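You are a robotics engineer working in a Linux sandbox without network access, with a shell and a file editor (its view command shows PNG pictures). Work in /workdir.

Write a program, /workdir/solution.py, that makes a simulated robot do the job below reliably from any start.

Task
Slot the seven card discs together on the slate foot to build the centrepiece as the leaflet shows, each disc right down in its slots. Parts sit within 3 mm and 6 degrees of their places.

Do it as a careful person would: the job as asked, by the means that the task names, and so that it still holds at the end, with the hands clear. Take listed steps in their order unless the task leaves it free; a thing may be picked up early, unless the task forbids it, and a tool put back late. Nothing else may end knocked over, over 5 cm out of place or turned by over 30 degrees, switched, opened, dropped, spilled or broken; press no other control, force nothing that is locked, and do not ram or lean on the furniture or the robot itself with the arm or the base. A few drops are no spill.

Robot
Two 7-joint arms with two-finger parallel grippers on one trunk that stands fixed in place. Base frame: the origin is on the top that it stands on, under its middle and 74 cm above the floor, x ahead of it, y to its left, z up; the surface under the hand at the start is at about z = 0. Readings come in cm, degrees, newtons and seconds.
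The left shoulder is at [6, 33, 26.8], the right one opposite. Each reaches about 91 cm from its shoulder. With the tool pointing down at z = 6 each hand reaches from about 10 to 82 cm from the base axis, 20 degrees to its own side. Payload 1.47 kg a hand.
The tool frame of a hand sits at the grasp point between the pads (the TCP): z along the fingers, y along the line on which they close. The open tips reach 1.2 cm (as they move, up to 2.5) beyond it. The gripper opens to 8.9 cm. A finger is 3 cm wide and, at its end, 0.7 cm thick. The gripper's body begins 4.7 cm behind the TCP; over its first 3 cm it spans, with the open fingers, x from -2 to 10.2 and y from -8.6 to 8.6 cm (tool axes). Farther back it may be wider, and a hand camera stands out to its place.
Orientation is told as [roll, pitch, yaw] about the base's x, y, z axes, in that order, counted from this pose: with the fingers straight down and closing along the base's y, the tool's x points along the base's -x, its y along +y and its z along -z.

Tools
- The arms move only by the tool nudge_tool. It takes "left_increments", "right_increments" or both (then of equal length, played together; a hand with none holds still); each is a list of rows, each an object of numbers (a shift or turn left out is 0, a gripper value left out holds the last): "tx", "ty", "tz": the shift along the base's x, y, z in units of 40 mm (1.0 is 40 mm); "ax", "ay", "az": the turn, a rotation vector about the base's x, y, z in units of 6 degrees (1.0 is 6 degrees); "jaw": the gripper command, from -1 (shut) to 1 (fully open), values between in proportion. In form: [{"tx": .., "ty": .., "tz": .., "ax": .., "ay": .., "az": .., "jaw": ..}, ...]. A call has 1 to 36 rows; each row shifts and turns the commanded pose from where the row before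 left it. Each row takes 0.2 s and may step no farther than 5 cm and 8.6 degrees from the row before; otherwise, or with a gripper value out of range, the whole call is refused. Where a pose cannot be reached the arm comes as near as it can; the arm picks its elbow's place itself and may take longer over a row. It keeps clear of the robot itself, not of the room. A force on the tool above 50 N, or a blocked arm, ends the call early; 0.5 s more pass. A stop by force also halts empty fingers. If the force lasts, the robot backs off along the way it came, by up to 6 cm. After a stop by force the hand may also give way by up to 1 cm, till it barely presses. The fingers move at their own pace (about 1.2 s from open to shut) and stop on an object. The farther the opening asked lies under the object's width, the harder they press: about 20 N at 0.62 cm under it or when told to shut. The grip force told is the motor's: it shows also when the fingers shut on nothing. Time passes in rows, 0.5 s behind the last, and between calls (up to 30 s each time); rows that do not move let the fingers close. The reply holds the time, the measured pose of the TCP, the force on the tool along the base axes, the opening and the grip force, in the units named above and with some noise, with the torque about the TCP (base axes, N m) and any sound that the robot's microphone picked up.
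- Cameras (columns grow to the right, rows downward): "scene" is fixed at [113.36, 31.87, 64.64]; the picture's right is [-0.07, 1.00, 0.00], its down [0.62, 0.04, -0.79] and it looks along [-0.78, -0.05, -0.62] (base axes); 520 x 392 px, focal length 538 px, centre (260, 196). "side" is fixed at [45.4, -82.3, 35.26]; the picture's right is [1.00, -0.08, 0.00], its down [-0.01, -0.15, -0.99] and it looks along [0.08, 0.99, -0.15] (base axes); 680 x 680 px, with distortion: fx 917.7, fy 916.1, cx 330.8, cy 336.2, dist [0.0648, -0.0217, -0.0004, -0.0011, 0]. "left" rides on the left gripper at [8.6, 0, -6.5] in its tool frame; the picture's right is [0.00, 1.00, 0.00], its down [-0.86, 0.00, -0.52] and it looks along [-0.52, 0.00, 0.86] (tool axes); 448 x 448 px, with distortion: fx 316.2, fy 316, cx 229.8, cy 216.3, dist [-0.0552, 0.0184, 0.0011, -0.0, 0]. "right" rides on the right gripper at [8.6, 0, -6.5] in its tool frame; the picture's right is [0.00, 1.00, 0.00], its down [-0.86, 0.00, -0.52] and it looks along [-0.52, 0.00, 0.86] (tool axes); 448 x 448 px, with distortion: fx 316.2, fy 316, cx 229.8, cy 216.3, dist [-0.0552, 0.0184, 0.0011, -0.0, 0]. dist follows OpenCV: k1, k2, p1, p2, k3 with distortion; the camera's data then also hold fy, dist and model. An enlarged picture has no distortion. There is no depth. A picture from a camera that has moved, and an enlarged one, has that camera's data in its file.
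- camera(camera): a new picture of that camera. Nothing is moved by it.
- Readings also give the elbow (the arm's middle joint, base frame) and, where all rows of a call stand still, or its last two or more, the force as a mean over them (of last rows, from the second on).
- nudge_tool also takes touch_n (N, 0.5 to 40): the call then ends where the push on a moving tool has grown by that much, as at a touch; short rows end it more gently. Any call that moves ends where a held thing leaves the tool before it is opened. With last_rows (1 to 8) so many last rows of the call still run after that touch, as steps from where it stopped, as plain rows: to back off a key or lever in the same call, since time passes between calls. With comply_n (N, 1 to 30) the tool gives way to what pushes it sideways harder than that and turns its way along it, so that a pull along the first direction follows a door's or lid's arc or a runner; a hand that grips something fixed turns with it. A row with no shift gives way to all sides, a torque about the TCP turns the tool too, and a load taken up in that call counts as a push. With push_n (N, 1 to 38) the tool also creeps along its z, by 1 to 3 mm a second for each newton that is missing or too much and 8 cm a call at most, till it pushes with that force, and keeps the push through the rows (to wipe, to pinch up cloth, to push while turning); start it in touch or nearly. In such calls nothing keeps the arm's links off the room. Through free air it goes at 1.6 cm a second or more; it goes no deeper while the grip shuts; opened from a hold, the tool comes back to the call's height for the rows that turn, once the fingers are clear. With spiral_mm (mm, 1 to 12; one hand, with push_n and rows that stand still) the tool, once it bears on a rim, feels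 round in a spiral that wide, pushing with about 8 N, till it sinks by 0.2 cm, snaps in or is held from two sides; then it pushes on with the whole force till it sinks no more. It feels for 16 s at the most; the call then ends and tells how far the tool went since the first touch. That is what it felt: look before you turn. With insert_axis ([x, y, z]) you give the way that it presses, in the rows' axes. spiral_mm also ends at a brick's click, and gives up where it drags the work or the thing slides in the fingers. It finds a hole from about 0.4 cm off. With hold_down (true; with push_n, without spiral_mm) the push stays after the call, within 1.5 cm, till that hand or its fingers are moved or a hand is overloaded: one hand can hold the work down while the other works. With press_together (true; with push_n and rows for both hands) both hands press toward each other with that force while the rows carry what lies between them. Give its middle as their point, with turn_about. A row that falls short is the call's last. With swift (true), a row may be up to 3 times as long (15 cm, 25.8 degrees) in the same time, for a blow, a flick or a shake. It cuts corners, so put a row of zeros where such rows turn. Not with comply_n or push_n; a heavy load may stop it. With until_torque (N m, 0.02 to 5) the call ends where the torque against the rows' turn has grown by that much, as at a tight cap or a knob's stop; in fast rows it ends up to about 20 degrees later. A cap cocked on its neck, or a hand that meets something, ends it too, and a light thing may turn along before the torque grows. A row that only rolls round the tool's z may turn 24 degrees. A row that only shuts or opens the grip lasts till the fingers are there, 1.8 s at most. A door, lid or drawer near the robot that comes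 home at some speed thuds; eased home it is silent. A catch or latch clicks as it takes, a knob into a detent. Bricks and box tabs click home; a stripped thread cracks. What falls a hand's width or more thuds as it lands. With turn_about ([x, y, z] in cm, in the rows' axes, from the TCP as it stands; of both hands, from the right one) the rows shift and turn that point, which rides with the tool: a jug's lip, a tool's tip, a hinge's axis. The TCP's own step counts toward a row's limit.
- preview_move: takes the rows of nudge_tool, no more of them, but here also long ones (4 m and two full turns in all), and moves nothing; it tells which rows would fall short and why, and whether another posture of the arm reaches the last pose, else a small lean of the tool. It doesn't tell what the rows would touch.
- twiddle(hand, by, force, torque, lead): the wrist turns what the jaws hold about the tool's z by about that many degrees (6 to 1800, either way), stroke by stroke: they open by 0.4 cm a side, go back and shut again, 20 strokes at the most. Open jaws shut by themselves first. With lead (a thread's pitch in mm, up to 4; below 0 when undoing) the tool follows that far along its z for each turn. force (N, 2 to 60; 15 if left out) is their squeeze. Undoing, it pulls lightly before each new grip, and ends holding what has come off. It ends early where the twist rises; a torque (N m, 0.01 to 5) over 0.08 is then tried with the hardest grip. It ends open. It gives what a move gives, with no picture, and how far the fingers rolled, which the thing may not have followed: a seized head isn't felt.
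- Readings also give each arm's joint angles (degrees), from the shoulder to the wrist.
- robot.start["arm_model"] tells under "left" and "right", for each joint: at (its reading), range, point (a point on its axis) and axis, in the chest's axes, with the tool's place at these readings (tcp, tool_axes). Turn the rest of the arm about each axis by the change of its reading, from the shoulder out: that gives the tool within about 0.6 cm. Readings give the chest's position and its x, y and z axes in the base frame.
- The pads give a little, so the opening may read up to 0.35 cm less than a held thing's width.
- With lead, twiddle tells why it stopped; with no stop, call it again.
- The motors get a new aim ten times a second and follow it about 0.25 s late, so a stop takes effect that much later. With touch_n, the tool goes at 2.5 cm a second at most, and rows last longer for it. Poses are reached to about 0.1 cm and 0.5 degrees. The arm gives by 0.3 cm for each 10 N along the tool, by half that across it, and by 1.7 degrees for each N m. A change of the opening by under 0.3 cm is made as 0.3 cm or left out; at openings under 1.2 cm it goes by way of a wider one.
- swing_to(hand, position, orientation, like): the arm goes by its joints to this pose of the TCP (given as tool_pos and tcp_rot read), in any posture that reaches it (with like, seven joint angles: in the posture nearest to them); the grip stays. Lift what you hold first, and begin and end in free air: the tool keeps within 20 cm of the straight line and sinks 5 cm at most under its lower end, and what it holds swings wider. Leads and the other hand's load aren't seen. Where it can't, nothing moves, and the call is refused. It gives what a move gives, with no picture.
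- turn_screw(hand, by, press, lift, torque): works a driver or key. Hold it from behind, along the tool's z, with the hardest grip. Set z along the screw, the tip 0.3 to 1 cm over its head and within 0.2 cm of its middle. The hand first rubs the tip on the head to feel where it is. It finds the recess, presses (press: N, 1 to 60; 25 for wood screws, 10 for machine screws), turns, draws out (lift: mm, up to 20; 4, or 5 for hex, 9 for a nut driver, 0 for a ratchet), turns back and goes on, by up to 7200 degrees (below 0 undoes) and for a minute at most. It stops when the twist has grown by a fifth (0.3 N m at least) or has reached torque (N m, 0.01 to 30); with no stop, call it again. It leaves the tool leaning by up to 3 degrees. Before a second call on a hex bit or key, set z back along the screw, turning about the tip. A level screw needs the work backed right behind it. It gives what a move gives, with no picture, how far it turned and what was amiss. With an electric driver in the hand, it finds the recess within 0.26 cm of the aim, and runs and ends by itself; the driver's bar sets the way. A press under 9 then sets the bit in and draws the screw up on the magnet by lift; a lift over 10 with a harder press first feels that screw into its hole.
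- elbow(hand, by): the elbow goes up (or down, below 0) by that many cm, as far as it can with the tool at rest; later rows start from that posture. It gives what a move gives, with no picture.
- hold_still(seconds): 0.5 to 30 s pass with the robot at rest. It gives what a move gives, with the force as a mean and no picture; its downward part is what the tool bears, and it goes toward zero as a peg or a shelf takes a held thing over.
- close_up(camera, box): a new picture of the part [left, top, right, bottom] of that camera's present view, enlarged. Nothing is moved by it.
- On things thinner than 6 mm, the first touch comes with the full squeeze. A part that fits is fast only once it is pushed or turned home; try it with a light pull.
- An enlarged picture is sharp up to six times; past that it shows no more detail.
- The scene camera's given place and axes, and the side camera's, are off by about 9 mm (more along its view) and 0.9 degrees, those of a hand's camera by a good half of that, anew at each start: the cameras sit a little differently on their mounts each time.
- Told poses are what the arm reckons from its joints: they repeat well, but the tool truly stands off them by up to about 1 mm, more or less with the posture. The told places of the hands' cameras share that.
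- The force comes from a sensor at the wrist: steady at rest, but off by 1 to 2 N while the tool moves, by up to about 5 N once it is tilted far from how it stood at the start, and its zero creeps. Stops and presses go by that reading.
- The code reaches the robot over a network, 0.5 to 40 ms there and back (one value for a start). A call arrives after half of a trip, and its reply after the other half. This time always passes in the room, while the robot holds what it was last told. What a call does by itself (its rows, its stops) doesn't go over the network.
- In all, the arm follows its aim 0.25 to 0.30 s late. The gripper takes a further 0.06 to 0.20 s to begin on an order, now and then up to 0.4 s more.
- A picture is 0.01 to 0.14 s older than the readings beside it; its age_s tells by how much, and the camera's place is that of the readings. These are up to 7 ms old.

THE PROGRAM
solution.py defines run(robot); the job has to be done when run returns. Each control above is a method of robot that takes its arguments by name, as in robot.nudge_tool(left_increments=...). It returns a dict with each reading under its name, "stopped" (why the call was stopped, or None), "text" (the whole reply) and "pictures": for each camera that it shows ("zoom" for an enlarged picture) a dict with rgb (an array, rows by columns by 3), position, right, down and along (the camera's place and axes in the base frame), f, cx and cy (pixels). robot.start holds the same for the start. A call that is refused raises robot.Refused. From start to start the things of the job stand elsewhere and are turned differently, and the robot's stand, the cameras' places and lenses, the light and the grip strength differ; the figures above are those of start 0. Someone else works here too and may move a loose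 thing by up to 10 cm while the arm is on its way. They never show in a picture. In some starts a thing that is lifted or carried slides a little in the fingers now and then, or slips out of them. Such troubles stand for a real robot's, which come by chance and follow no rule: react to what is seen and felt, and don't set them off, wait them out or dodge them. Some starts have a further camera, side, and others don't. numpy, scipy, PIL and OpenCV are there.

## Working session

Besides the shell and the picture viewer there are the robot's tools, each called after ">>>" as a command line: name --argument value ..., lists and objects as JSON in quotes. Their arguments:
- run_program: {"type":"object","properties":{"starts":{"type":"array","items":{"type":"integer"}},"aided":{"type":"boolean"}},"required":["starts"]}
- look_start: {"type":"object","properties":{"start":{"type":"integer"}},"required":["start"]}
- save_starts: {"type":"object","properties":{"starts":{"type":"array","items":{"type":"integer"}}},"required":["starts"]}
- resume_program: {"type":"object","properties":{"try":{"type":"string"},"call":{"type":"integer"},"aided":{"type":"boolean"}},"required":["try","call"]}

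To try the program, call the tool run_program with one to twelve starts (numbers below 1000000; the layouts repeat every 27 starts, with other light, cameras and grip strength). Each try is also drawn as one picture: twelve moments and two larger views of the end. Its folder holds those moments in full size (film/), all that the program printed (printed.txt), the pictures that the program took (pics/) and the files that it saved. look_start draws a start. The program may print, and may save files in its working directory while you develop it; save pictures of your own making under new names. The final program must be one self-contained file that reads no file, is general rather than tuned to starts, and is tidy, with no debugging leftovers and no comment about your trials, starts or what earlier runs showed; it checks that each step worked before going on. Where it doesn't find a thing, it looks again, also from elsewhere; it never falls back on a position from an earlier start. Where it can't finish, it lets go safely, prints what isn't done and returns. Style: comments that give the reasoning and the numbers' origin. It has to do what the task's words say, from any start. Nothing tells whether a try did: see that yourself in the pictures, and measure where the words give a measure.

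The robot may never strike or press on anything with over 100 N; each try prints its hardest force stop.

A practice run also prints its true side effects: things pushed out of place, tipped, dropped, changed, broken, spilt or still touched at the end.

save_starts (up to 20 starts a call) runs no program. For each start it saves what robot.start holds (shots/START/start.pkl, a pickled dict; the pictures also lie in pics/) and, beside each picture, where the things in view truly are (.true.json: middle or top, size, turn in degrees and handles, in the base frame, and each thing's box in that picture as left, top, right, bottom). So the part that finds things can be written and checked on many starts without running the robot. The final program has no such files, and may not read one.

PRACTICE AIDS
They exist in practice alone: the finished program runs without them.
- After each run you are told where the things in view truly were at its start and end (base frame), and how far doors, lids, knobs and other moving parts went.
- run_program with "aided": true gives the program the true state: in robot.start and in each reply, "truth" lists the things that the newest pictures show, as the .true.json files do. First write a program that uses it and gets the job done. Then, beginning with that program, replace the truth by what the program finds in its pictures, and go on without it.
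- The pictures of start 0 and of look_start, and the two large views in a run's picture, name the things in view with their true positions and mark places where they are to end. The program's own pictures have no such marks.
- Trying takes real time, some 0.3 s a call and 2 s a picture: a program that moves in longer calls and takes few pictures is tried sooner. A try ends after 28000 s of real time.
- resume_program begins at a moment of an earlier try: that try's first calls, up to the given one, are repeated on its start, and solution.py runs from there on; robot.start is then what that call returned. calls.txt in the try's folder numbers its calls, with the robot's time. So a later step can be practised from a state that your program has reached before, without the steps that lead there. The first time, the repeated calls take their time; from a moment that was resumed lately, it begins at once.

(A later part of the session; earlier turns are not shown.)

```bash
cd /workdir; tail -n +19 runs/020_start3/full.txt | cut -c1-170
```

```text
   card [ 0.04  0.3  -0.12] [143, 49, 1, 60] [114, 114, 237, 201]
   card [ 0.58  0.07 -0.2 ] [0, 30, 130, 47] [257, 257, 139, 175]
===== pink 28.5
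choose 18.7 rack for 3 left  tilt 0 route 3.4
[3] locate foot [46.09 20.56  0.51] [30.  0.  0.] support [0.96] 542 
[4] locate foot [45.96 20.78  0.53] [30.  0.  0.] support [0.95] 544 
[5] locate foot [45.61 20.72  0.51] [29.9  0.   0. ] support [0.98] 542 
[6] locate foot [45.33 20.66  0.44] [30.  0.  0.] support [0.96] 522 
[7] locate foot [45.33 20.35  0.5 ] [29.9  0.   0. ] support [0.95] 508 
calibration left [ 0.    0.66 -0.    0.09 -0.19 -0.6   0.21 -0.41  0.31  0.12  0.32 -0.05] 0.037
[8] locate rack for 3 [64.   29.41  0.04] [26.5  0.   0. ] support [0.63] 726 
[9] measure [61.55 34.34  4.26] [26.5 -2.3  0. ] support [0.93] 277 [ 0.    0.01  0.01  0.02 -2.28  0.03]
   card [ 0.58  0.07 -0.18] [0, 29, 128, 47] [239, 239, 126, 165]
[10] measure [61.55 34.3   4.21] [26.3 -2.3  0. ] support [0.93, 1.0] 520 [-0.02 -0.03 -0.04  0.02 -0.05 -0.19]
[11] in fingers [ 0.04 -0.03  2.37] [ 0.2 -0.3 -0.2] support [0.91] 132 
[12] locate foot [45.71 20.38  0.01] [30.1  0.   0. ] support [0.93] 538 
   mouths [-2.   -0.   -1.41  2.01  0.   -1.41] held [ 0.04 -0.03  2.37] 179.7
[13] in fingers [ 0.19 -0.02  2.98] [ 0.1 -0.3 -0.2] support [0.77] 145 
[14] locate foot [45.7  20.34  0.03] [30.  0.  0.] support [0.96] 465 
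   mouths [-2.  -0.  -1.4  2.   0.  -1.4] held [ 0.19 -0.02  2.98] 179.7
   insert 0 True [ 0.02 -0.06  0.86] [-0.1, 0.1, -0.2]
[15] in fingers [ 0.36 -0.03  3.26] [ 0.2 -0.3 -0.2] support [0.56] 149 
[16] locate foot [45.67 20.35  0.02] [30.1  0.   0. ] support [0.97] 406 
   mouths [-2.01  0.   -1.4   2.   -0.   -1.4 ] held [ 0.36 -0.03  3.26] 179.7
   insert -0.2 True [ 0.01 -0.05  0.79] [-0.3, -0.3, 0.9]
[17] in fingers [ 0.26 -0.03  2.79] [ 0.2 -0.3 -0.2] support [0.76] 135 
[18] locate foot [45.66 20.36  0.02] [30.2  0.   0. ] support [0.97] 419 
   mouths [-2.01  0.   -1.4   2.    0.   -1.4 ] held [ 0.26 -0.03  2.79] 179.7
   insert 0.2 True [ 0.03 -0.06  0.73] [0.1, -0.1, -0.1]
[19] in fingers [ 0.1  -0.08  2.36] [ 0.1 -0.3 -0.1] support [0.81] 131 
[20] locate foot [45.66 20.41  0.02] [30.7  0.   0. ] support [0.95] 401 
   mouths [-2.  -0.  -1.4  2.  -0.  -1.4] held [ 0.1  -0.08  2.36] 179.7
   insert -0.4 True [ 0.04 -0.    1.67] [-0.3, -0.1, 0.7]
[21] in fingers [ 0.08 -0.08  2.61] [ 0.1 -0.2 -0.2] support [0.78] 142 
[22] locate foot [45.63 20.43  0.03] [30.7  0.   0. ] support [0.97] 426 
   mouths [-2.  -0.  -1.4  2.   0.  -1.4] held [ 0.1  -0.08  2.36] 179.7
   insert 0.4 True [0.02 0.04 1.23] [-0.4, 1.1, 0.5]
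[23] in fingers [ 0.08 -0.05  2.33] [ 0.1 -0.3 -0.1] support [0.87] 134 
[24] locate foot [45.64 20.42  0.01] [30.7  0.   0. ] support [0.97] 403 
   mouths [-2.01 -0.   -1.4   2.   -0.   -1.4 ] held [ 0.1  -0.05  2.36] 179.7
   insert 0 True [-0.03  0.08  1.16] [0.4, -0.1, 0.2]
[25] in fingers [ 0.1  -0.09  2.34] [ 0.7 -0.2  0.5] support [0.94] 104 
[26] locate foot [45.51 20.6  -0.  ] [32.  0.  0.] support [0.94] 397 
   mouths [-2.01 -0.   -1.4   2.   -0.   -1.4 ] held [ 0.1  -0.09  2.36] 179.7
[27] locate foot [45.54 20.66  0.01] [32.  0.  0.] support [0.94] 652 
CHECK pink [-0.01 -0.   -0.  ] [-0.19 -0.31  0.38] 0.95
===== pink 124.5
choose 9.1 rack for 4 left  tilt 0 route 4.2
[28] locate rack for 4 [27.41 10.61  0.05] [64.5  0.   0. ] support [0.65] 1004 
[29] measure [29.9   9.41  4.28] [64.5 -1.9  0.1] support [0.9] 256 [-0.01 -0.01  0.02  0.09 -1.94 -0.04]
   card [0.59 0.07 0.15] [1, 29, 131, 47] [204, 204, 98, 143]
[30] measure [29.87  9.45  4.21] [64.4 -1.9  0.1] support [0.91, 0.94] 497 [ 0.02  0.04 -0.06 -0.04  0.07 -0.08]
   STOPPED 117 nudge_tool stopped in row 3 (left hand): the held thing left the tool; the commanded pose is now the measured one
Setback: a pink disc has slipped out of the fingers
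DEV at call 117 149.7
seek 0 0.67 [26.95  9.63  3.89] [ 0.42 -0.32  0.85]
[31] trace
   closer 1.49 [26.91  9.74  3.72] [-0.42  0.35 -0.84]
[32] trace
   closer 2.37 [27.04  9.84  3.43] [ 0.4  -0.36  0.84]
[33] trace
   spins [(-152, 407), (28, 407), (21, 134), (-159, 135)]
[34] stray [27.08 10.1   3.42] [-114.2 -166.6   57.3] support [0.82, 1.0] 509 [ 0.49 -0.22  0.84]
===== pink 163.7
choose 79.7 loose pink disc left rim tilt 18 route 53.6
[35] locate foot [45.62 21.17  0.26] [32.8  0.   0. ] support [0.89] 731 
[36] locate foot [45.17 21.19  0.41] [32.8  0.   0. ] support [0.95] 749 
[37] locate foot [45.06 20.91  0.37] [32.8  0.   0. ] support [0.85] 703 
[38] locate foot [44.87 20.51  0.36] [33.  0.  0.] support [0.95] 746 
[39] locate foot [45.13 20.23  0.39] [33.  0.  0.] support [0.94] 723 
calibration right [-0.06  0.   -0.    0.16 -0.15  0.56  0.4   0.02  0.31  0.47  0.25  0.49] 0.031
[40] measure [27.1  10.07  3.46] [-114.2 -166.6   57.7] support [1.0] 211 [-0.02  0.05  0.   -0.31  0.   -0.1 ]
[41] measure [27.04 10.08  3.4 ] [-114.5 -166.5   58.2] support [1.0, 0.97] 473 [-0.01 -0.08 -0.02 -0.55 -0.06  0.02]
   spins [(-178, 254), (2, 254), (-90, 51), (90, 53)]
[42] by rim [-0.05 -0.08  0.96] [ -80.9 -154.8  -75.1] support [0.91] 312 
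   meeting 35.9 10 3.5 405 39
   spins [(0, 280), (180, 280), (88, 48), (-92, 44)]
[43] by rim [-0.04 -0.06  0.96] [ -81.2 -155.2  -75.1] support [0.95] 312 
[44] in fingers [0.09 0.03 2.99] [179.8  -1.2   0.3] support [0.77] 140 
[45] locate foot [45.5  20.62 -0.01] [32.6  0.   0. ] support [0.96] 692 
   mouths [-2.   -0.   -1.4   2.01 -0.   -1.39] held [0.09 0.03 2.99] -178.8
[46] in fingers [0.11 0.07 2.68] [-0.2  1.4 -0.1] support [0.83] 139 
[47] locate foot [45.46 20.61  0.07] [32.4  0.   0. ] support [0.98] 517 
   mouths [-2.   -0.01 -1.41  2.    0.   -1.41] held [0.11 0.07 2.68] -178.8
   insert 0 False [ 0.05 -0.06  4.56] [-0.3, -0.5, 0.3]
[48] in fingers [0.13 0.07 2.64] [-0.2  1.3 -0.1] support [0.87] 142 
[49] locate foot [45.46 20.61  0.07] [32.4  0.   0. ] support [0.98] 517 
   mouths [-2.   -0.01 -1.41  2.    0.   -1.41] held [0.11 0.07 2.68] -178.8
   insert -0.2 False [ 0.16 -0.23  5.  ] [-0.3, -0.4, 0.0]
[50] in fingers [0.17 0.07 2.65] [-0.3  1.3 -0. ] support [0.85] 142 
[51] locate foot [45.45 20.59  0.04] [32.4  0.   0. ] support [0.98] 527 
   mouths [-1.99 -0.01 -1.41  2.    0.   -1.41] held [0.11 0.07 2.68] -178.8
   insert 0.2 False [-0.06  0.09  5.54] [-0.2, -0.6, 0.2]
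[52] in fingers [0.08 0.02 2.69] [-0.3  1.5 -0.1] support [0.78] 139 
[53] locate foot [45.49 20.64  0.05] [32.4  0.   0. ] support [0.98] 533 
   mouths [-2.   -0.01 -1.41  2.    0.   -1.41] held [0.11 0.02 2.68] -178.8
   insert -0.4 False [ 0.27 -0.44  6.05] [-0.4, -0.5, 0.0]
[54] in fingers [0.15 0.06 2.68] [-0.3  1.3 -0. ] support [0.84] 141 
[55] locate foot [45.46 20.61  0.04] [32.4  0.   0. ] support [0.97] 544 
   mouths [-2.   -0.   -1.41  2.    0.   -1.41] held [0.11 0.06 2.68] -178.8
   insert 0.4 False [-0.14  0.22  6.52] [-0.1, -0.6, 0.0]
[56] in fingers [0.12 0.05 2.66] [-0.3  1.3 -0.1] support [0.84] 141 
[57] locate foot [45.48 20.62  0.06] [32.4  0.   0. ] support [0.96] 557 
   mouths [-2.   -0.   -1.41  2.    0.   -1.41] held [0.11 0.05 2.68] -178.8
   insert 0 False [ 0.03 -0.16  7.02] [-0.1, -0.6, 0.0]
[58] in fingers [0.11 0.05 2.66] [-0.3  1.3 -0. ] support [0.84] 141 
[59] locate foot [45.47 20.62  0.06] [32.4  0.   0. ] support [0.96] 566 
   mouths [-2.   -0.   -1.4   2.    0.   -1.41] held [0.11 0.05 2.68] -178.8
Setback: a pink disc was set down
DEV at call 237 306.2
seek 0 0.0 [-3.23 39.64  2.02] [-0.36  0.4  -0.84]
[60] trace
seek 1 0.53 [32.47 19.51  3.76] [ 0.01 -1.   -0.02]
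[61] trace
   closer 1.24 [32.39 19.51  3.77] [0.02 1.   0.02]
[62] trace
   closer 1.64 [32.38 19.34  3.56] [-0.02 -1.   -0.03]
[63] trace
   spins [(5, 505), (-175, 505), (-167, 231), (13, 229)]
[64] stray [32.53 19.41  3.51] [179.8   5.4  -0.2] support [0.9, 0.9] 631 [-0. -1. -0.]
===== pink 325.2
choose 9.2 loose pink disc right  tilt 5 route 3.5
[65] measure [32.51 19.41  3.53] [179.9   5.3  -0.1] support [0.98] 282 [ 0.02  0.01  0.03  0.07 -0.02  0.04]
[66] measure [32.51 19.4   3.55] [179.9   5.4  -0.1] support [0.98, 0.93] 558 [-0.    0.01  0.02 -0.04  0.04  0.02]
[67] in fingers [0.03 0.06 2.72] [179.9  -0.1   0.1] support [0.91] 140 
[68] locate foot [45.51 20.63 -0.  ] [32.6  0.   0. ] support [0.97] 692 
   mouths [-2.    0.   -1.4   2.01 -0.   -1.39] held [-0.01  0.06  2.73] 180.0
[69] in fingers [-0.06  0.05  2.71] [-0.1  0.   0.1] support [0.86] 135 
[70] locate foot [45.47 20.61  0.05] [32.4  0.   0. ] support [0.97] 513 
   mouths [-2.  -0.  -1.4  2.   0.  -1.4] held [-0.01  0.05  2.73] 180.0
   insert 0 False [-0.08 -0.08  4.41] [-0.2, -0.5, 0.3]
[71] in fingers [-0.07  0.04  2.65] [-0.1 -0.2  0.1] support [0.85] 130 
[72] locate foot [45.49 20.63  0.09] [32.4  0.   0. ] support [0.98] 508 
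   mouths [-2.   -0.   -1.41  2.    0.   -1.41] held [-0.01  0.04  2.73] 180.0
   insert -0.2 False [ 0.01 -0.29  4.9 ] [0.0, -0.5, 0.2]
[73] in fingers [-0.08  0.04  2.74] [-0.1  0.   0.1] support [0.88] 130 
[74] locate foot [45.49 20.61  0.06] [32.4  0.   0. ] support [0.97] 521 
   mouths [-2.   -0.01 -1.41  2.    0.   -1.41] held [-0.01  0.04  2.73] 180.0
   insert 0.2 False [-0.21  0.05  5.47] [0.1, -0.7, 0.3]
[75] in fingers [-0.08  0.03  2.71] [-0.1 -0.   0.1] support [0.86] 130 
[76] locate foot [45.49 20.61  0.05] [32.4  0.   0. ] support [0.98] 528 
   mouths [-2.   -0.01 -1.41  2.    0.   -1.41] held [-0.01  0.03  2.73] 180.0
   insert -0.4 False [ 0.06 -0.44  5.97] [0.0, -0.2, 0.2]
[77] in fingers [-0.08  0.04  2.73] [-0.2 -0.1  0.1] support [0.89] 130 
[78] locate foot [45.48 20.62  0.06] [32.4  0.   0. ] support [0.97] 532 
   mouths [-2.   -0.01 -1.41  2.    0.   -1.41] held [-0.01  0.04  2.73] 180.0
   insert 0.4 False [-0.36  0.21  6.47] [0.1, -0.5, 0.2]
[79] in fingers [-0.09  0.05  2.73] [-0.1 -0.   0. ] support [0.87] 130 
[80] locate foot [45.48 20.64  0.04] [32.4  0.   0. ] support [0.97] 545 
   mouths [-2.   -0.   -1.4   2.    0.   -1.41] held [-0.01  0.05  2.73] 180.0
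   insert 0 False [-0.22 -0.16  6.96] [0.0, -0.3, 0.1]
[81] in fingers [-0.03  0.07  2.68] [-0.1 -0.2  0.1] support [0.88] 139 
[82] locate foot [45.47 20.6   0.07] [32.4  0.   0. ] support [0.96] 564 
   mouths [-2.   -0.   -1.4   2.    0.   -1.41] held [-0.01  0.07  2.73] 180.0
Setback: a pink disc was set down
DEV at call 330 415.6
seek 0 0.65 [31.16 16.64  0.02] [-0.06  0.01  1.  ]
[83] trace
   closer 1.33 [31.34 16.73  0.29] [-0.1   0.04  0.99]
[84] trace
   closer 2.03 [31.26 16.79  0.2 ] [-0.07  0.04  1.  ]
[85] trace
   spins [(77, 502), (-103, 502), (-111, 186), (69, 192)]
[86] stray [31.2  16.64  0.12] [41.8 98.3 89.7] support [0.83, 0.91] 678 [-0.  0.  1.]
===== pink 433.2
choose 73.4 loose pink disc right rim tilt 0 route 54.2
[87] measure [31.19 16.67  0.13] [ -68.3 -151.6   89.8] support [0.97] 335 [0.03 0.01 0.02 0.17 0.01 0.36]
[88] measure [31.19 16.62  0.17] [148.6  -8.5  89.8] support [0.84, 0.94] 674 [-0.03  0.04 -0.04 -0.4   0.08 -0.08]
   spins [(0, 280), (-180, 280), (89, 57), (-91, 53)]
[89] by rim [-0.05 -0.02  1.8 ] [ 84.8 159.8 -89.7] support [0.94] 320 
   meeting 31.5 10 4.2 397 44
   STOPPED 358 nudge_tool stopped in row 1 (right hand): the held thing left the tool; the commanded pose is now the measured one
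Setback: a pink disc has slipped out of the fingers
DEV at call 358 463.6
   STOPPED 359 swing_to stopped (right hand): the held thing left the tool; the commanded pose is now the measured one
   swing off 359 [30. -5.  0. 90.  0. 95.  0.] [ 31.  30.   3.  10.  -2. -40.  -0.]
Setback: the right arm was stopped on its way: stopped (right hand): the held thing left the tool; the commanded pose is now the measured one
DEV at call 359 464.9
find leaflet 0 1.03 0.51 [34.5 47.5] 48
seek 0 0.63 [29.66 19.06  0.2 ] [-0.08  0.05  1.  ]
[90] trace
   closer 1.33 [29.64 19.07  0.18] [0.01 0.04 1.  ]
[91] trace
   closer 2.02 [29.61 19.05  0.14] [ 0.05 -0.01  1.  ]
[92] trace
   spins [(67, 570), (-113, 570), (-121, 234), (59, 234)]
[93] stray [29.6  18.86  0.17] [ 127.3 -167.1   89.8] support [0.99, 0.86] 674 [-0. -0.  1.]
===== pink 491.4
choose 73.3 loose pink disc right rim tilt 0 route 54.2
[94] measure [29.61 18.87  0.14] [-63.6  23.9  89.7] support [0.98] 331 [ 0.   -0.03 -0.01 -0.49  0.05 -0.17]
[95] measure [29.59 18.84  0.17] [156.2 164.2  89.7] support [0.9, 0.92] 660 [-0.    0.03  0.04  0.55 -0.    0.04]
   spins [(0, 240), (180, 240), (89, 43), (-91, 43)]
[96] by rim [-0.13 -0.02  1.79] [ -38.1 -128.1  -89.9] support [0.88] 312 
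   meeting 34.1 10 4.2 404 42
   STOPPED 391 swing_to stopped (right hand): the held thing left the tool; the commanded pose is now the measured one
   swing off 391 [38. 27.  1. 94. 52. 68. 96.] [ 17.  11.  -2. -19. -40.  16. -30.]
Setback: a pink disc has slipped out of the fingers
DEV at call 391 520.8
seek 0 0.69 [33.   16.57  0.08] [-0.09  0.03  1.  ]
[97] trace
   closer 1.38 [33.22 16.38  0.71] [-0.07  0.02  1.  ]
[98] trace
   closer 2.06 [33.04 16.71  0.11] [0.01 0.07 1.  ]
[99] trace
   spins [(101, 439), (-79, 439), (-87, 164), (93, 162)]
[100] stray [33.04 16.6   0.15] [-124.8 -142.4   89.8] support [0.88, 0.76] 683 [ 0. -0.  1.]
===== pink 535.6
choose 89.3 loose pink disc right rim tilt 0 route 70.9
[101] measure [33.06 16.62  0.16] [-146.3 -120.8   90. ] support [0.95] 334 [ 0.02  0.01  0.02 -0.14  0.02 -0.09]
[102] measure [33.06 16.58  0.18] [154.2 -61.4  89.7] support [0.92, 0.92] 669 [-0.03  0.02  0.   -0.15 -0.05  0.22]
   spins [(0, 246), (180, 246), (91, 70), (-89, 72)]
[103] by rim [-0.02 -0.02  1.79] [ 44.2  89.  -89.9] support [0.89] 316 
   meeting 43.0 8 20.9 393 46
   STOPPED 422 nudge_tool stopped in row 1 (right hand): the held thing left the tool; the commanded pose is now the measured one
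Setback: a pink disc has slipped out of the fingers
DEV at call 422 566.1
seek 0 0.65 [32.64 17.2   0.3 ] [-0.13 -0.03  0.99]
[104] trace
   closer 1.39 [32.82 17.22  0.39] [-0.12  0.02  0.99]
[105] trace
   closer 2.07 [32.62 17.35  0.23] [-0.04  0.    1.  ]
[106] trace
   spins [(7, 570), (-173, 569), (14, 257), (-166, 255)]
[107] stray [32.57 17.2   0.14] [-134.8 -128.    89.9] support [0.99, 0.86] 676 [ 0. -0.  1.]
===== pink 584.2
choose 81.0 loose pink disc right rim tilt 0 route 60.2
[108] measure [32.59 17.23  0.14] [-49.9 147.1  89.8] support [0.97] 334 [ 0.03 -0.01  0.02  0.08 -0.01 -0.22]
[109] measure [32.58 17.23  0.17] [148.7 -51.5  89.8] support [0.99, 0.91] 665 [-0.    0.03 -0.01 -0.32  0.02  0.3 ]
   STOPPED 446 nudge_tool stopped in row 3 (right hand): the held thing left the tool; the commanded pose is now the measured one
Setback: a pink disc has slipped out of the fingers
DEV at call 446 604.1
seek 0 0.68 [32.7  17.18  0.37] [-0.11  0.02  0.99]
[110] trace
   closer 1.38 [32.68 17.16  0.48] [-0.06  0.04  1.  ]
[111] trace
   closer 2.02 [32.58 17.38  0.19] [0.05 0.08 1.  ]
[112] trace
   spins [(129, 507), (-51, 511), (-59, 185), (121, 185)]
[113] stray [32.53 17.23  0.11] [-52.4 -30.4  89.8] support [0.9, 0.84] 691 [0. 0. 1.]
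===== pink 619.3
choose 80.7 loose pink disc right rim tilt 0 route 60.2
[114] measure [32.54 17.22  0.15] [-23.  -59.7  89.8] support [0.98] 333 [ 0.01  0.04 -0.01  0.08  0.06  0.07]
[115] measure [32.54 17.21  0.18] [143.9 133.5  89.8] support [0.98, 0.91] 662 [ 0.01  0.03  0.    0.28  0.05 -0.36]
   spins [(0, 254), (180, 254), (-91, 53), (89, 55)]
[116] by rim [-0.08 -0.04  1.79] [ -14.2 -133.9  -89.9] support [0.9] 316 
   meeting 28.2 9 10.2 367 53
   STOPPED 475 swing_to stopped (right hand): the held thing left the tool; the commanded pose is now the measured one
   swing off 475 [ 59.  19.  -0. 145.   4. -61.  -2.] [ 10.   7.  -8. -34. -12.  86.  27.]
Setback: a pink disc has slipped out of the fingers
DEV at call 475 648.5
seek 0 0.43 [36.52 21.35  1.34] [ 0.42 -0.05  0.91]
[117] trace
   closer 1.2 [36.98 21.27  1.89] [-0.19 -0.05  0.98]
[118] trace
   closer 2.02 [36.9  21.22  1.44] [-0.26  0.04  0.96]
[119] trace
   spins [(-162, 616), (18, 616), (-154, 250), (26, 252)]
[120] stray [36.89 21.14  1.23] [  88.3 -168.4   72.3] support [0.93, 0.99] 672 [-0.3   0.01  0.95]
===== pink 663.6
choose 74.4 loose pink disc right rim tilt 3 route 54.2
[121] measure [36.87 21.18  1.26] [  88.4 -168.5   72.2] support [0.99] 301 [-0.03  0.03  0.    0.15 -0.05  0.  ]
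[122] measure [36.86 21.12  1.23] [  88.3 -168.4   72.2] support [0.63, 0.98] 615 [ 0.05 -0.02  0.02 -0.01 -0.02  0.04]
   spins [(178, 263), (-2, 263), (-93, 41), (87, 39)]
[123] by rim [-0.02  0.06  0.87] [-105.1  178.4  -74.2] support [0.93] 309 
   meeting 29.3 10 4.2 384 44
   swing off 505 [ 58.  29.   0. 145.  -6. -78.  20.] [-65.  52.  81.   1.   5.   4. -79.]
   spins [(0, 270), (-180, 270), (92, 51), (-88, 49)]
[124] by rim [-0.12 -0.01  0.85] [-105.1  178.5  -74.4] support [0.94] 304 
[125] in fingers [ 0.03 -0.05  2.43] [ 0.1 -1.6 -0.1] support [0.9] 133 
[126] locate foot [45.51 20.63 -0.02] [32.2  0.   0. ] support [0.95] 699 
   mouths [-1.99  0.01 -1.41  2.01 -0.   -1.41] held [ 0.03 -0.05  2.62] 178.4
[127] in fingers [-0.03 -0.02  2.58] [-0.  -1.9 -0.3] support [0.93] 135 
[128] locate foot [45.5  20.58  0.01] [32.1  0.   0. ] support [0.91] 602 
   mouths [-2.   0.  -1.4  2.  -0.  -1.4] held [ 0.03 -0.02  2.62] 178.4
   insert 0 True [-0.02 -0.03  0.02] [-0.5, -0.1, 0.9]
[129] in fingers [ 0.07 -0.02  2.5 ] [ 0.  -1.6 -0.2] support [0.88] 139 
[130] locate foot [45.49 20.58  0.03] [32.  0.  0.] support [0.9] 369 
   mouths [-2.   -0.   -1.4   1.99  0.   -1.4 ] held [ 0.03 -0.02  2.62] 178.4
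[131] locate foot [45.51 20.64  0.02] [32.  0.  0.] support [0.9] 659 
CHECK pink [0.01 0.01 0.01] [-0.11 -0.13  0.36] 0.96
===== grey 738.4
choose 6.6 rack for 3 left  tilt 0 route 3.5
[132] locate rack for 3 [64.07 29.46  0.08] [26.5  0.   0. ] support [0.68] 620 
[133] measure [66.52 24.54  4.27] [26.6 -1.7  0. ] support [0.97] 259 [-0.    0.01 -0.01  0.02 -1.74  0.09]
   card [ 0.27  0.01 -0.33] [46, 5, 46, 63] [241, 241, 145, 187]
[134] measure [66.52 24.55  4.27] [26.4 -1.7 -0. ] support [0.96, 0.95] 501 [-0.    0.   -0.   -0.03  0.01 -0.13]
[135] in fingers [ 0.09 -0.05  4.72] [-0.4 -0.3  0.7] support [0.7] 158 
[136] locate foot [45.47 20.66  0.02] [31.9  0.   0. ] support [0.89] 786 
   mouths [-1.99  0.01 -1.39  1.99 -0.03 -1.41] held [ 0.09 -0.05  4.72] 179.8
[137] in fingers [-0.01 -0.09  4.9 ] [ 0.1  0.2 -0.2] support [0.93] 160 
[138] locate foot [45.47 20.67  0.06] [31.7  0.   0. ] support [0.77] 774 
   mouths [-1.96  0.01 -1.42  2.02 -0.02 -1.44] held [ 0.09 -0.09  4.72] 179.8
   insert 0 True [-0.02 -0.03  1.13] [-0.5, 0.3, -0.2]
[139] in fingers [ 0.03 -0.05  4.88] [-0.5  0.1  0.1] support [0.76] 164 
[140] locate foot [45.45 20.66  0.1 ] [31.5  0.   0. ] support [0.69] 686 
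   mouths [-1.97 -0.01 -1.46  2.07  0.   -1.47] held [ 0.09 -0.05  4.72] 179.8
   insert -0.2 True [-0.01 -0.02  1.63] [-0.7, 0.4, 0.7]
[141] in fingers [-0.04 -0.1   4.92] [0.1 0.1 0.9] support [1.0] 97 
[142] locate foot [45.32 20.57  0.05] [31.4  0.   0. ] support [0.46] 773 
Setback: the foot is not where it was
DEV at call 564 778.5
find foot 0 0.64 -0.22 [45.95 20.66] 39
   seen 0.51 [46.45 21.16] 34
[143] locate foot [45.56 20.8   0.05] [32.1  0.   0. ] support [0.88] 877 
   parts [0.83, 0.98, 0.9, 0.85]
[144] in fingers [-0.08 -0.06  5.08] [-0.  -0.2 -0.1] support [0.9] 156 
[145] locate foot [45.5  20.7   0.06] [32.1  0.   0. ] support [0.86] 788 
   mouths [-1.97 -0.01 -1.42  2.01 -0.01 -1.43] held [-0.08 -0.06  5.08] 179.8
[146] in fingers [-0.1  -0.07  5.12] [ 0.  -0.2 -0.1] support [0.92] 157 
[147] locate foot [45.46 20.69  0.03] [32.  0.  0.] support [0.82] 721 
   mouths [-1.97 -0.01 -1.41  2.01 -0.   -1.43] held [-0.08 -0.07  5.08] 179.8
   insert 0 True [-0.01  0.01  0.05] [-0.6, 0.3, 0.3]
[148] in fingers [-0.1  -0.13  5.08] [ 0.1 -0.2  0.8] support [0.9] 104 
[149] locate foot [45.45 20.66 -0.  ] [31.5  0.   0. ] support [0.67] 673 
   mouths [-2.01 -0.09 -1.39  2.01 -0.06 -1.42] held [-0.08 -0.13  5.08] 179.8
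[150] locate foot [45.52 20.64  0.05] [32.  0.  0.] support [0.9] 1130 
CHECK grey [ 0.01 -0.03 -0.03] [-0.09  0.14 -0.11] 0.97
===== grey 813.2
choose 7.1 rack for 4 right  tilt 0 route 3.7
[151] locate rack for 4 [28.01 10.4   0.05] [65.1  0.   0. ] support [0.42] 566 
[152] measure [25.24 11.57  4.26] [65.1 -2.2 -6.3] support [0.9] 234 [-0.11  0.26  0.01 -6.28 -2.23  0.09]
   card [0.3  0.   0.27] [41, 1, 50, 58] [186, 186, 108, 148]
[153] measure [25.22 11.57  4.23] [65.1 -2.2 -6.5] support [0.9, 0.83] 475 [-0.01  0.02 -0.03 -0.18  0.04  0.02]
[154] in fingers [-0.11 -0.05  2.7 ] [-0.1  0.   0.1] support [0.93] 129 
[155] locate foot [45.48 20.68  0.04] [32.4  0.   0. ] support [0.96] 932 
   mouths [-2.02 -0.01 -1.4   2.01  0.   -1.41] held [-0.   -0.05  2.68] -179.9
[156] in fingers [-0.03 -0.02  2.7 ] [-0.1 -0.   0.1] support [0.9] 134 
[157] locate foot [45.49 20.63  0.01] [32.4  0.   0. ] support [0.87] 746 
   mouths [-2.03 -0.   -1.4   2.    0.   -1.4 ] held [-0.   -0.02  2.68] -179.9
   insert 0 True [-0.02  0.03  0.04] [-0.1, -0.6, 0.8]
[158] in fingers [-0.06 -0.08  2.74] [-0.1  0.2  0.1] support [0.93] 138 
[159] locate foot [45.47 20.66  0.02] [32.4  0.   0. ] support [0.93] 572 
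   mouths [-1.99 -0.01 -1.41  2.03  0.02 -1.42] held [-0.   -0.08  2.68] -179.9
[160] locate foot [45.5  20.72  0.07] [32.1  0.   0. ] support [0.91] 946 
CHECK grey [0.02 0.   0.02] [-0.   -0.22  0.1 ] 0.93
===== green 863.0
choose 6.6 rack for 3 left  tilt 0 route 3.5
[161] locate rack for 3 [64.06 29.6   0.  ] [26.4  0.   0. ] support [0.62] 447 
[162] measure [63.95 29.53  4.24] [26.3 -2.4  0. ] support [0.96] 239 [-0.13 -0.01  0.03  0.02 -2.35 -0.11]
   card [0.03 0.3  0.04] [148, 50, 0, 61] [116, 116, 221, 188]
[163] measure [63.95 29.46  4.14] [26.1 -2.4  0.1] support [0.97, 0.98] 365 [-0.04 -0.06 -0.09  0.09 -0.07 -0.15]
[164] in fingers [ 0.11 -0.05  2.36] [-179.8   -0.     0.2] support [0.92] 114 
[165] locate foot [45.46 20.7  -0.02] [31.9  0.   0. ] support [0.94] 996 
   mouths [-1.97  0.   -1.38  2.01 -0.02 -1.37] held [ 0.11 -0.05  2.36] -180.0
[166] in fingers [ 0.01 -0.02  2.67] [ 0.  -0.  -0.4] support [0.94] 119 
[167] locate foot [45.44 20.71  0.06] [32.1  0.   0. ] support [0.74] 619 
   mouths [-1.98 -0.01 -1.44  1.99 -0.05 -1.46] held [ 0.01 -0.02  2.67] -180.0
   insert 0 False [ 0.01 -0.   -0.23] [-1.1, 0.2, 2.1]
[168] in fingers [-0.04 -0.07  2.76] [ 0.1 -0.  -0.4] support [0.94] 121 
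[169] locate foot [45.42 20.69  0.04] [31.6  0.   0. ] support [0.66] 778 
   mouths [-2.07 -0.05 -1.45  1.97 -0.03 -1.46] held [ 0.01 -0.07  2.67] -180.0
[170] locate foot [45.51 20.77  0.05] [32.  0.  0.] support [0.9] 1403 
CHECK green [-0.01 -0.04 -0.05] [ 0.25 -0.13  0.27] 0.91
===== green 910.3
choose 8.3 rack for 4 left  tilt 0 route 4.3
[171] locate rack for 4 [28.09 10.43 -0.12] [64.7  0.   0. ] support [0.72] 548 
[172] measure [35.6   6.72  4.26] [64.7 -1.9  0. ] support [0.91] 261 [-0.13 -0.13  0.19  0.04 -1.94  0.05]
   card [0.1  0.28 0.53] [118, 33, 3, 49] [95, 95, 213, 181]
[173] measure [35.58  6.75  4.22] [64.6 -2.   0.1] support [0.92, 0.96] 485 [ 0.02  0.03 -0.04  0.04 -0.02 -0.14]
[174] in fingers [ 0.09 -0.08  2.67] [-179.8   -0.3    0.2] support [0.9] 117 
[175] locate foot [45.49 20.68  0.08] [32.1  0.   0. ] support [0.91] 1234 
   mouths [-2.    0.   -1.4   1.99 -0.01 -1.4 ] held [ 0.03 -0.08  2.68] -179.7
[176] in fingers [ 0.15 -0.06  3.07] [ 0.3  0.3 -0.6] support [0.85] 124 
[177] locate foot [45.41 20.69  0.02] [32.  0.  0.] support [0.71] 686 
   mouths [-2.   -0.02 -1.38  2.   -0.01 -1.4 ] held [ 0.15 -0.06  3.07] -179.7
   insert 0 False [ 0.01 -0.01 -0.32] [-0.7, 0.4, -0.2]
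[178] in fingers [ 0.07 -0.04  2.85] [-0.   0.3 -0.5] support [0.92] 121 
[179] locate foot [45.44 20.68 -0.01] [32.  0.  0.] support [0.8] 782 
   mouths [-2.01 -0.02 -1.38  1.96 -0.01 -1.4 ] held [ 0.15 -0.04  3.07] -179.7
[180] locate foot [45.51 20.78  0.05] [31.9  0.   0. ] support [0.9] 1013 
CHECK green [-0.02 -0.03 -0.03] [0.38 0.06 0.04] 0.91
===== gold 957.7
choose 7.5 rack for 4 right  tilt 0 route 4.1
[181] locate rack for 4 [28.78 10.03  0.09] [65.1  0.   0. ] support [0.58] 286 
[182] measure [20.85 13.56  4.24] [65.1 -2.1  6.5] support [0.99] 185 [-0.14  0.44 -0.06  6.48 -2.13 -0.06]
   card [0.42 0.59 0.06] [115, 84, 79, 0] [135, 135, 137, 181]
[183] measure [20.87 13.56  4.28] [65.  -2.1  6.7] support [0.99, 0.91] 383 [ 0.01 -0.01  0.05  0.2   0.07 -0.1 ]
[184] in fingers [-0.09 -0.04  3.04] [179.9   0.1  -0.1] support [0.96] 114 
[185] locate foot [45.49 20.67  0.04] [32.5  0.   0. ] support [0.96] 905 
   mouths [-2.01 -0.   -1.41  1.99  0.01 -1.41] held [-0.09 -0.04  3.04] 179.9
[186] in fingers [-0.12  0.11  3.02] [-0.1 -0.1 -0. ] support [0.86] 116 
[187] locate foot [45.4  20.68  0.04] [32.6  0.   0. ] support [0.93] 579 
   mouths [-2.01  0.   -1.39  2.01  0.01 -1.39] held [-0.09  0.11  3.04] 179.9
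   insert 0 False [ 0.1  -0.04 -0.33] [-0.7, -0.4, 0.4]
[188] in fingers [-0.18  0.07  3.16] [-0.1 -0.  -0. ] support [0.94] 119 
[189] locate foot [45.47 20.6   0.03] [32.6  0.   0. ] support [0.79] 640 
   mouths [-1.98  0.   -1.43  2.01  0.   -1.42] held [-0.09  0.07  3.04] 179.9
[190] locate foot [45.47 20.73  0.  ] [32.2  0.   0. ] support [0.8] 1427 
CHECK gold [ 0.03 -0.02 -0.03] [-1.63  0.33  0.37] 0.71
DONE 1021.0
calls 735 cpu 155
```

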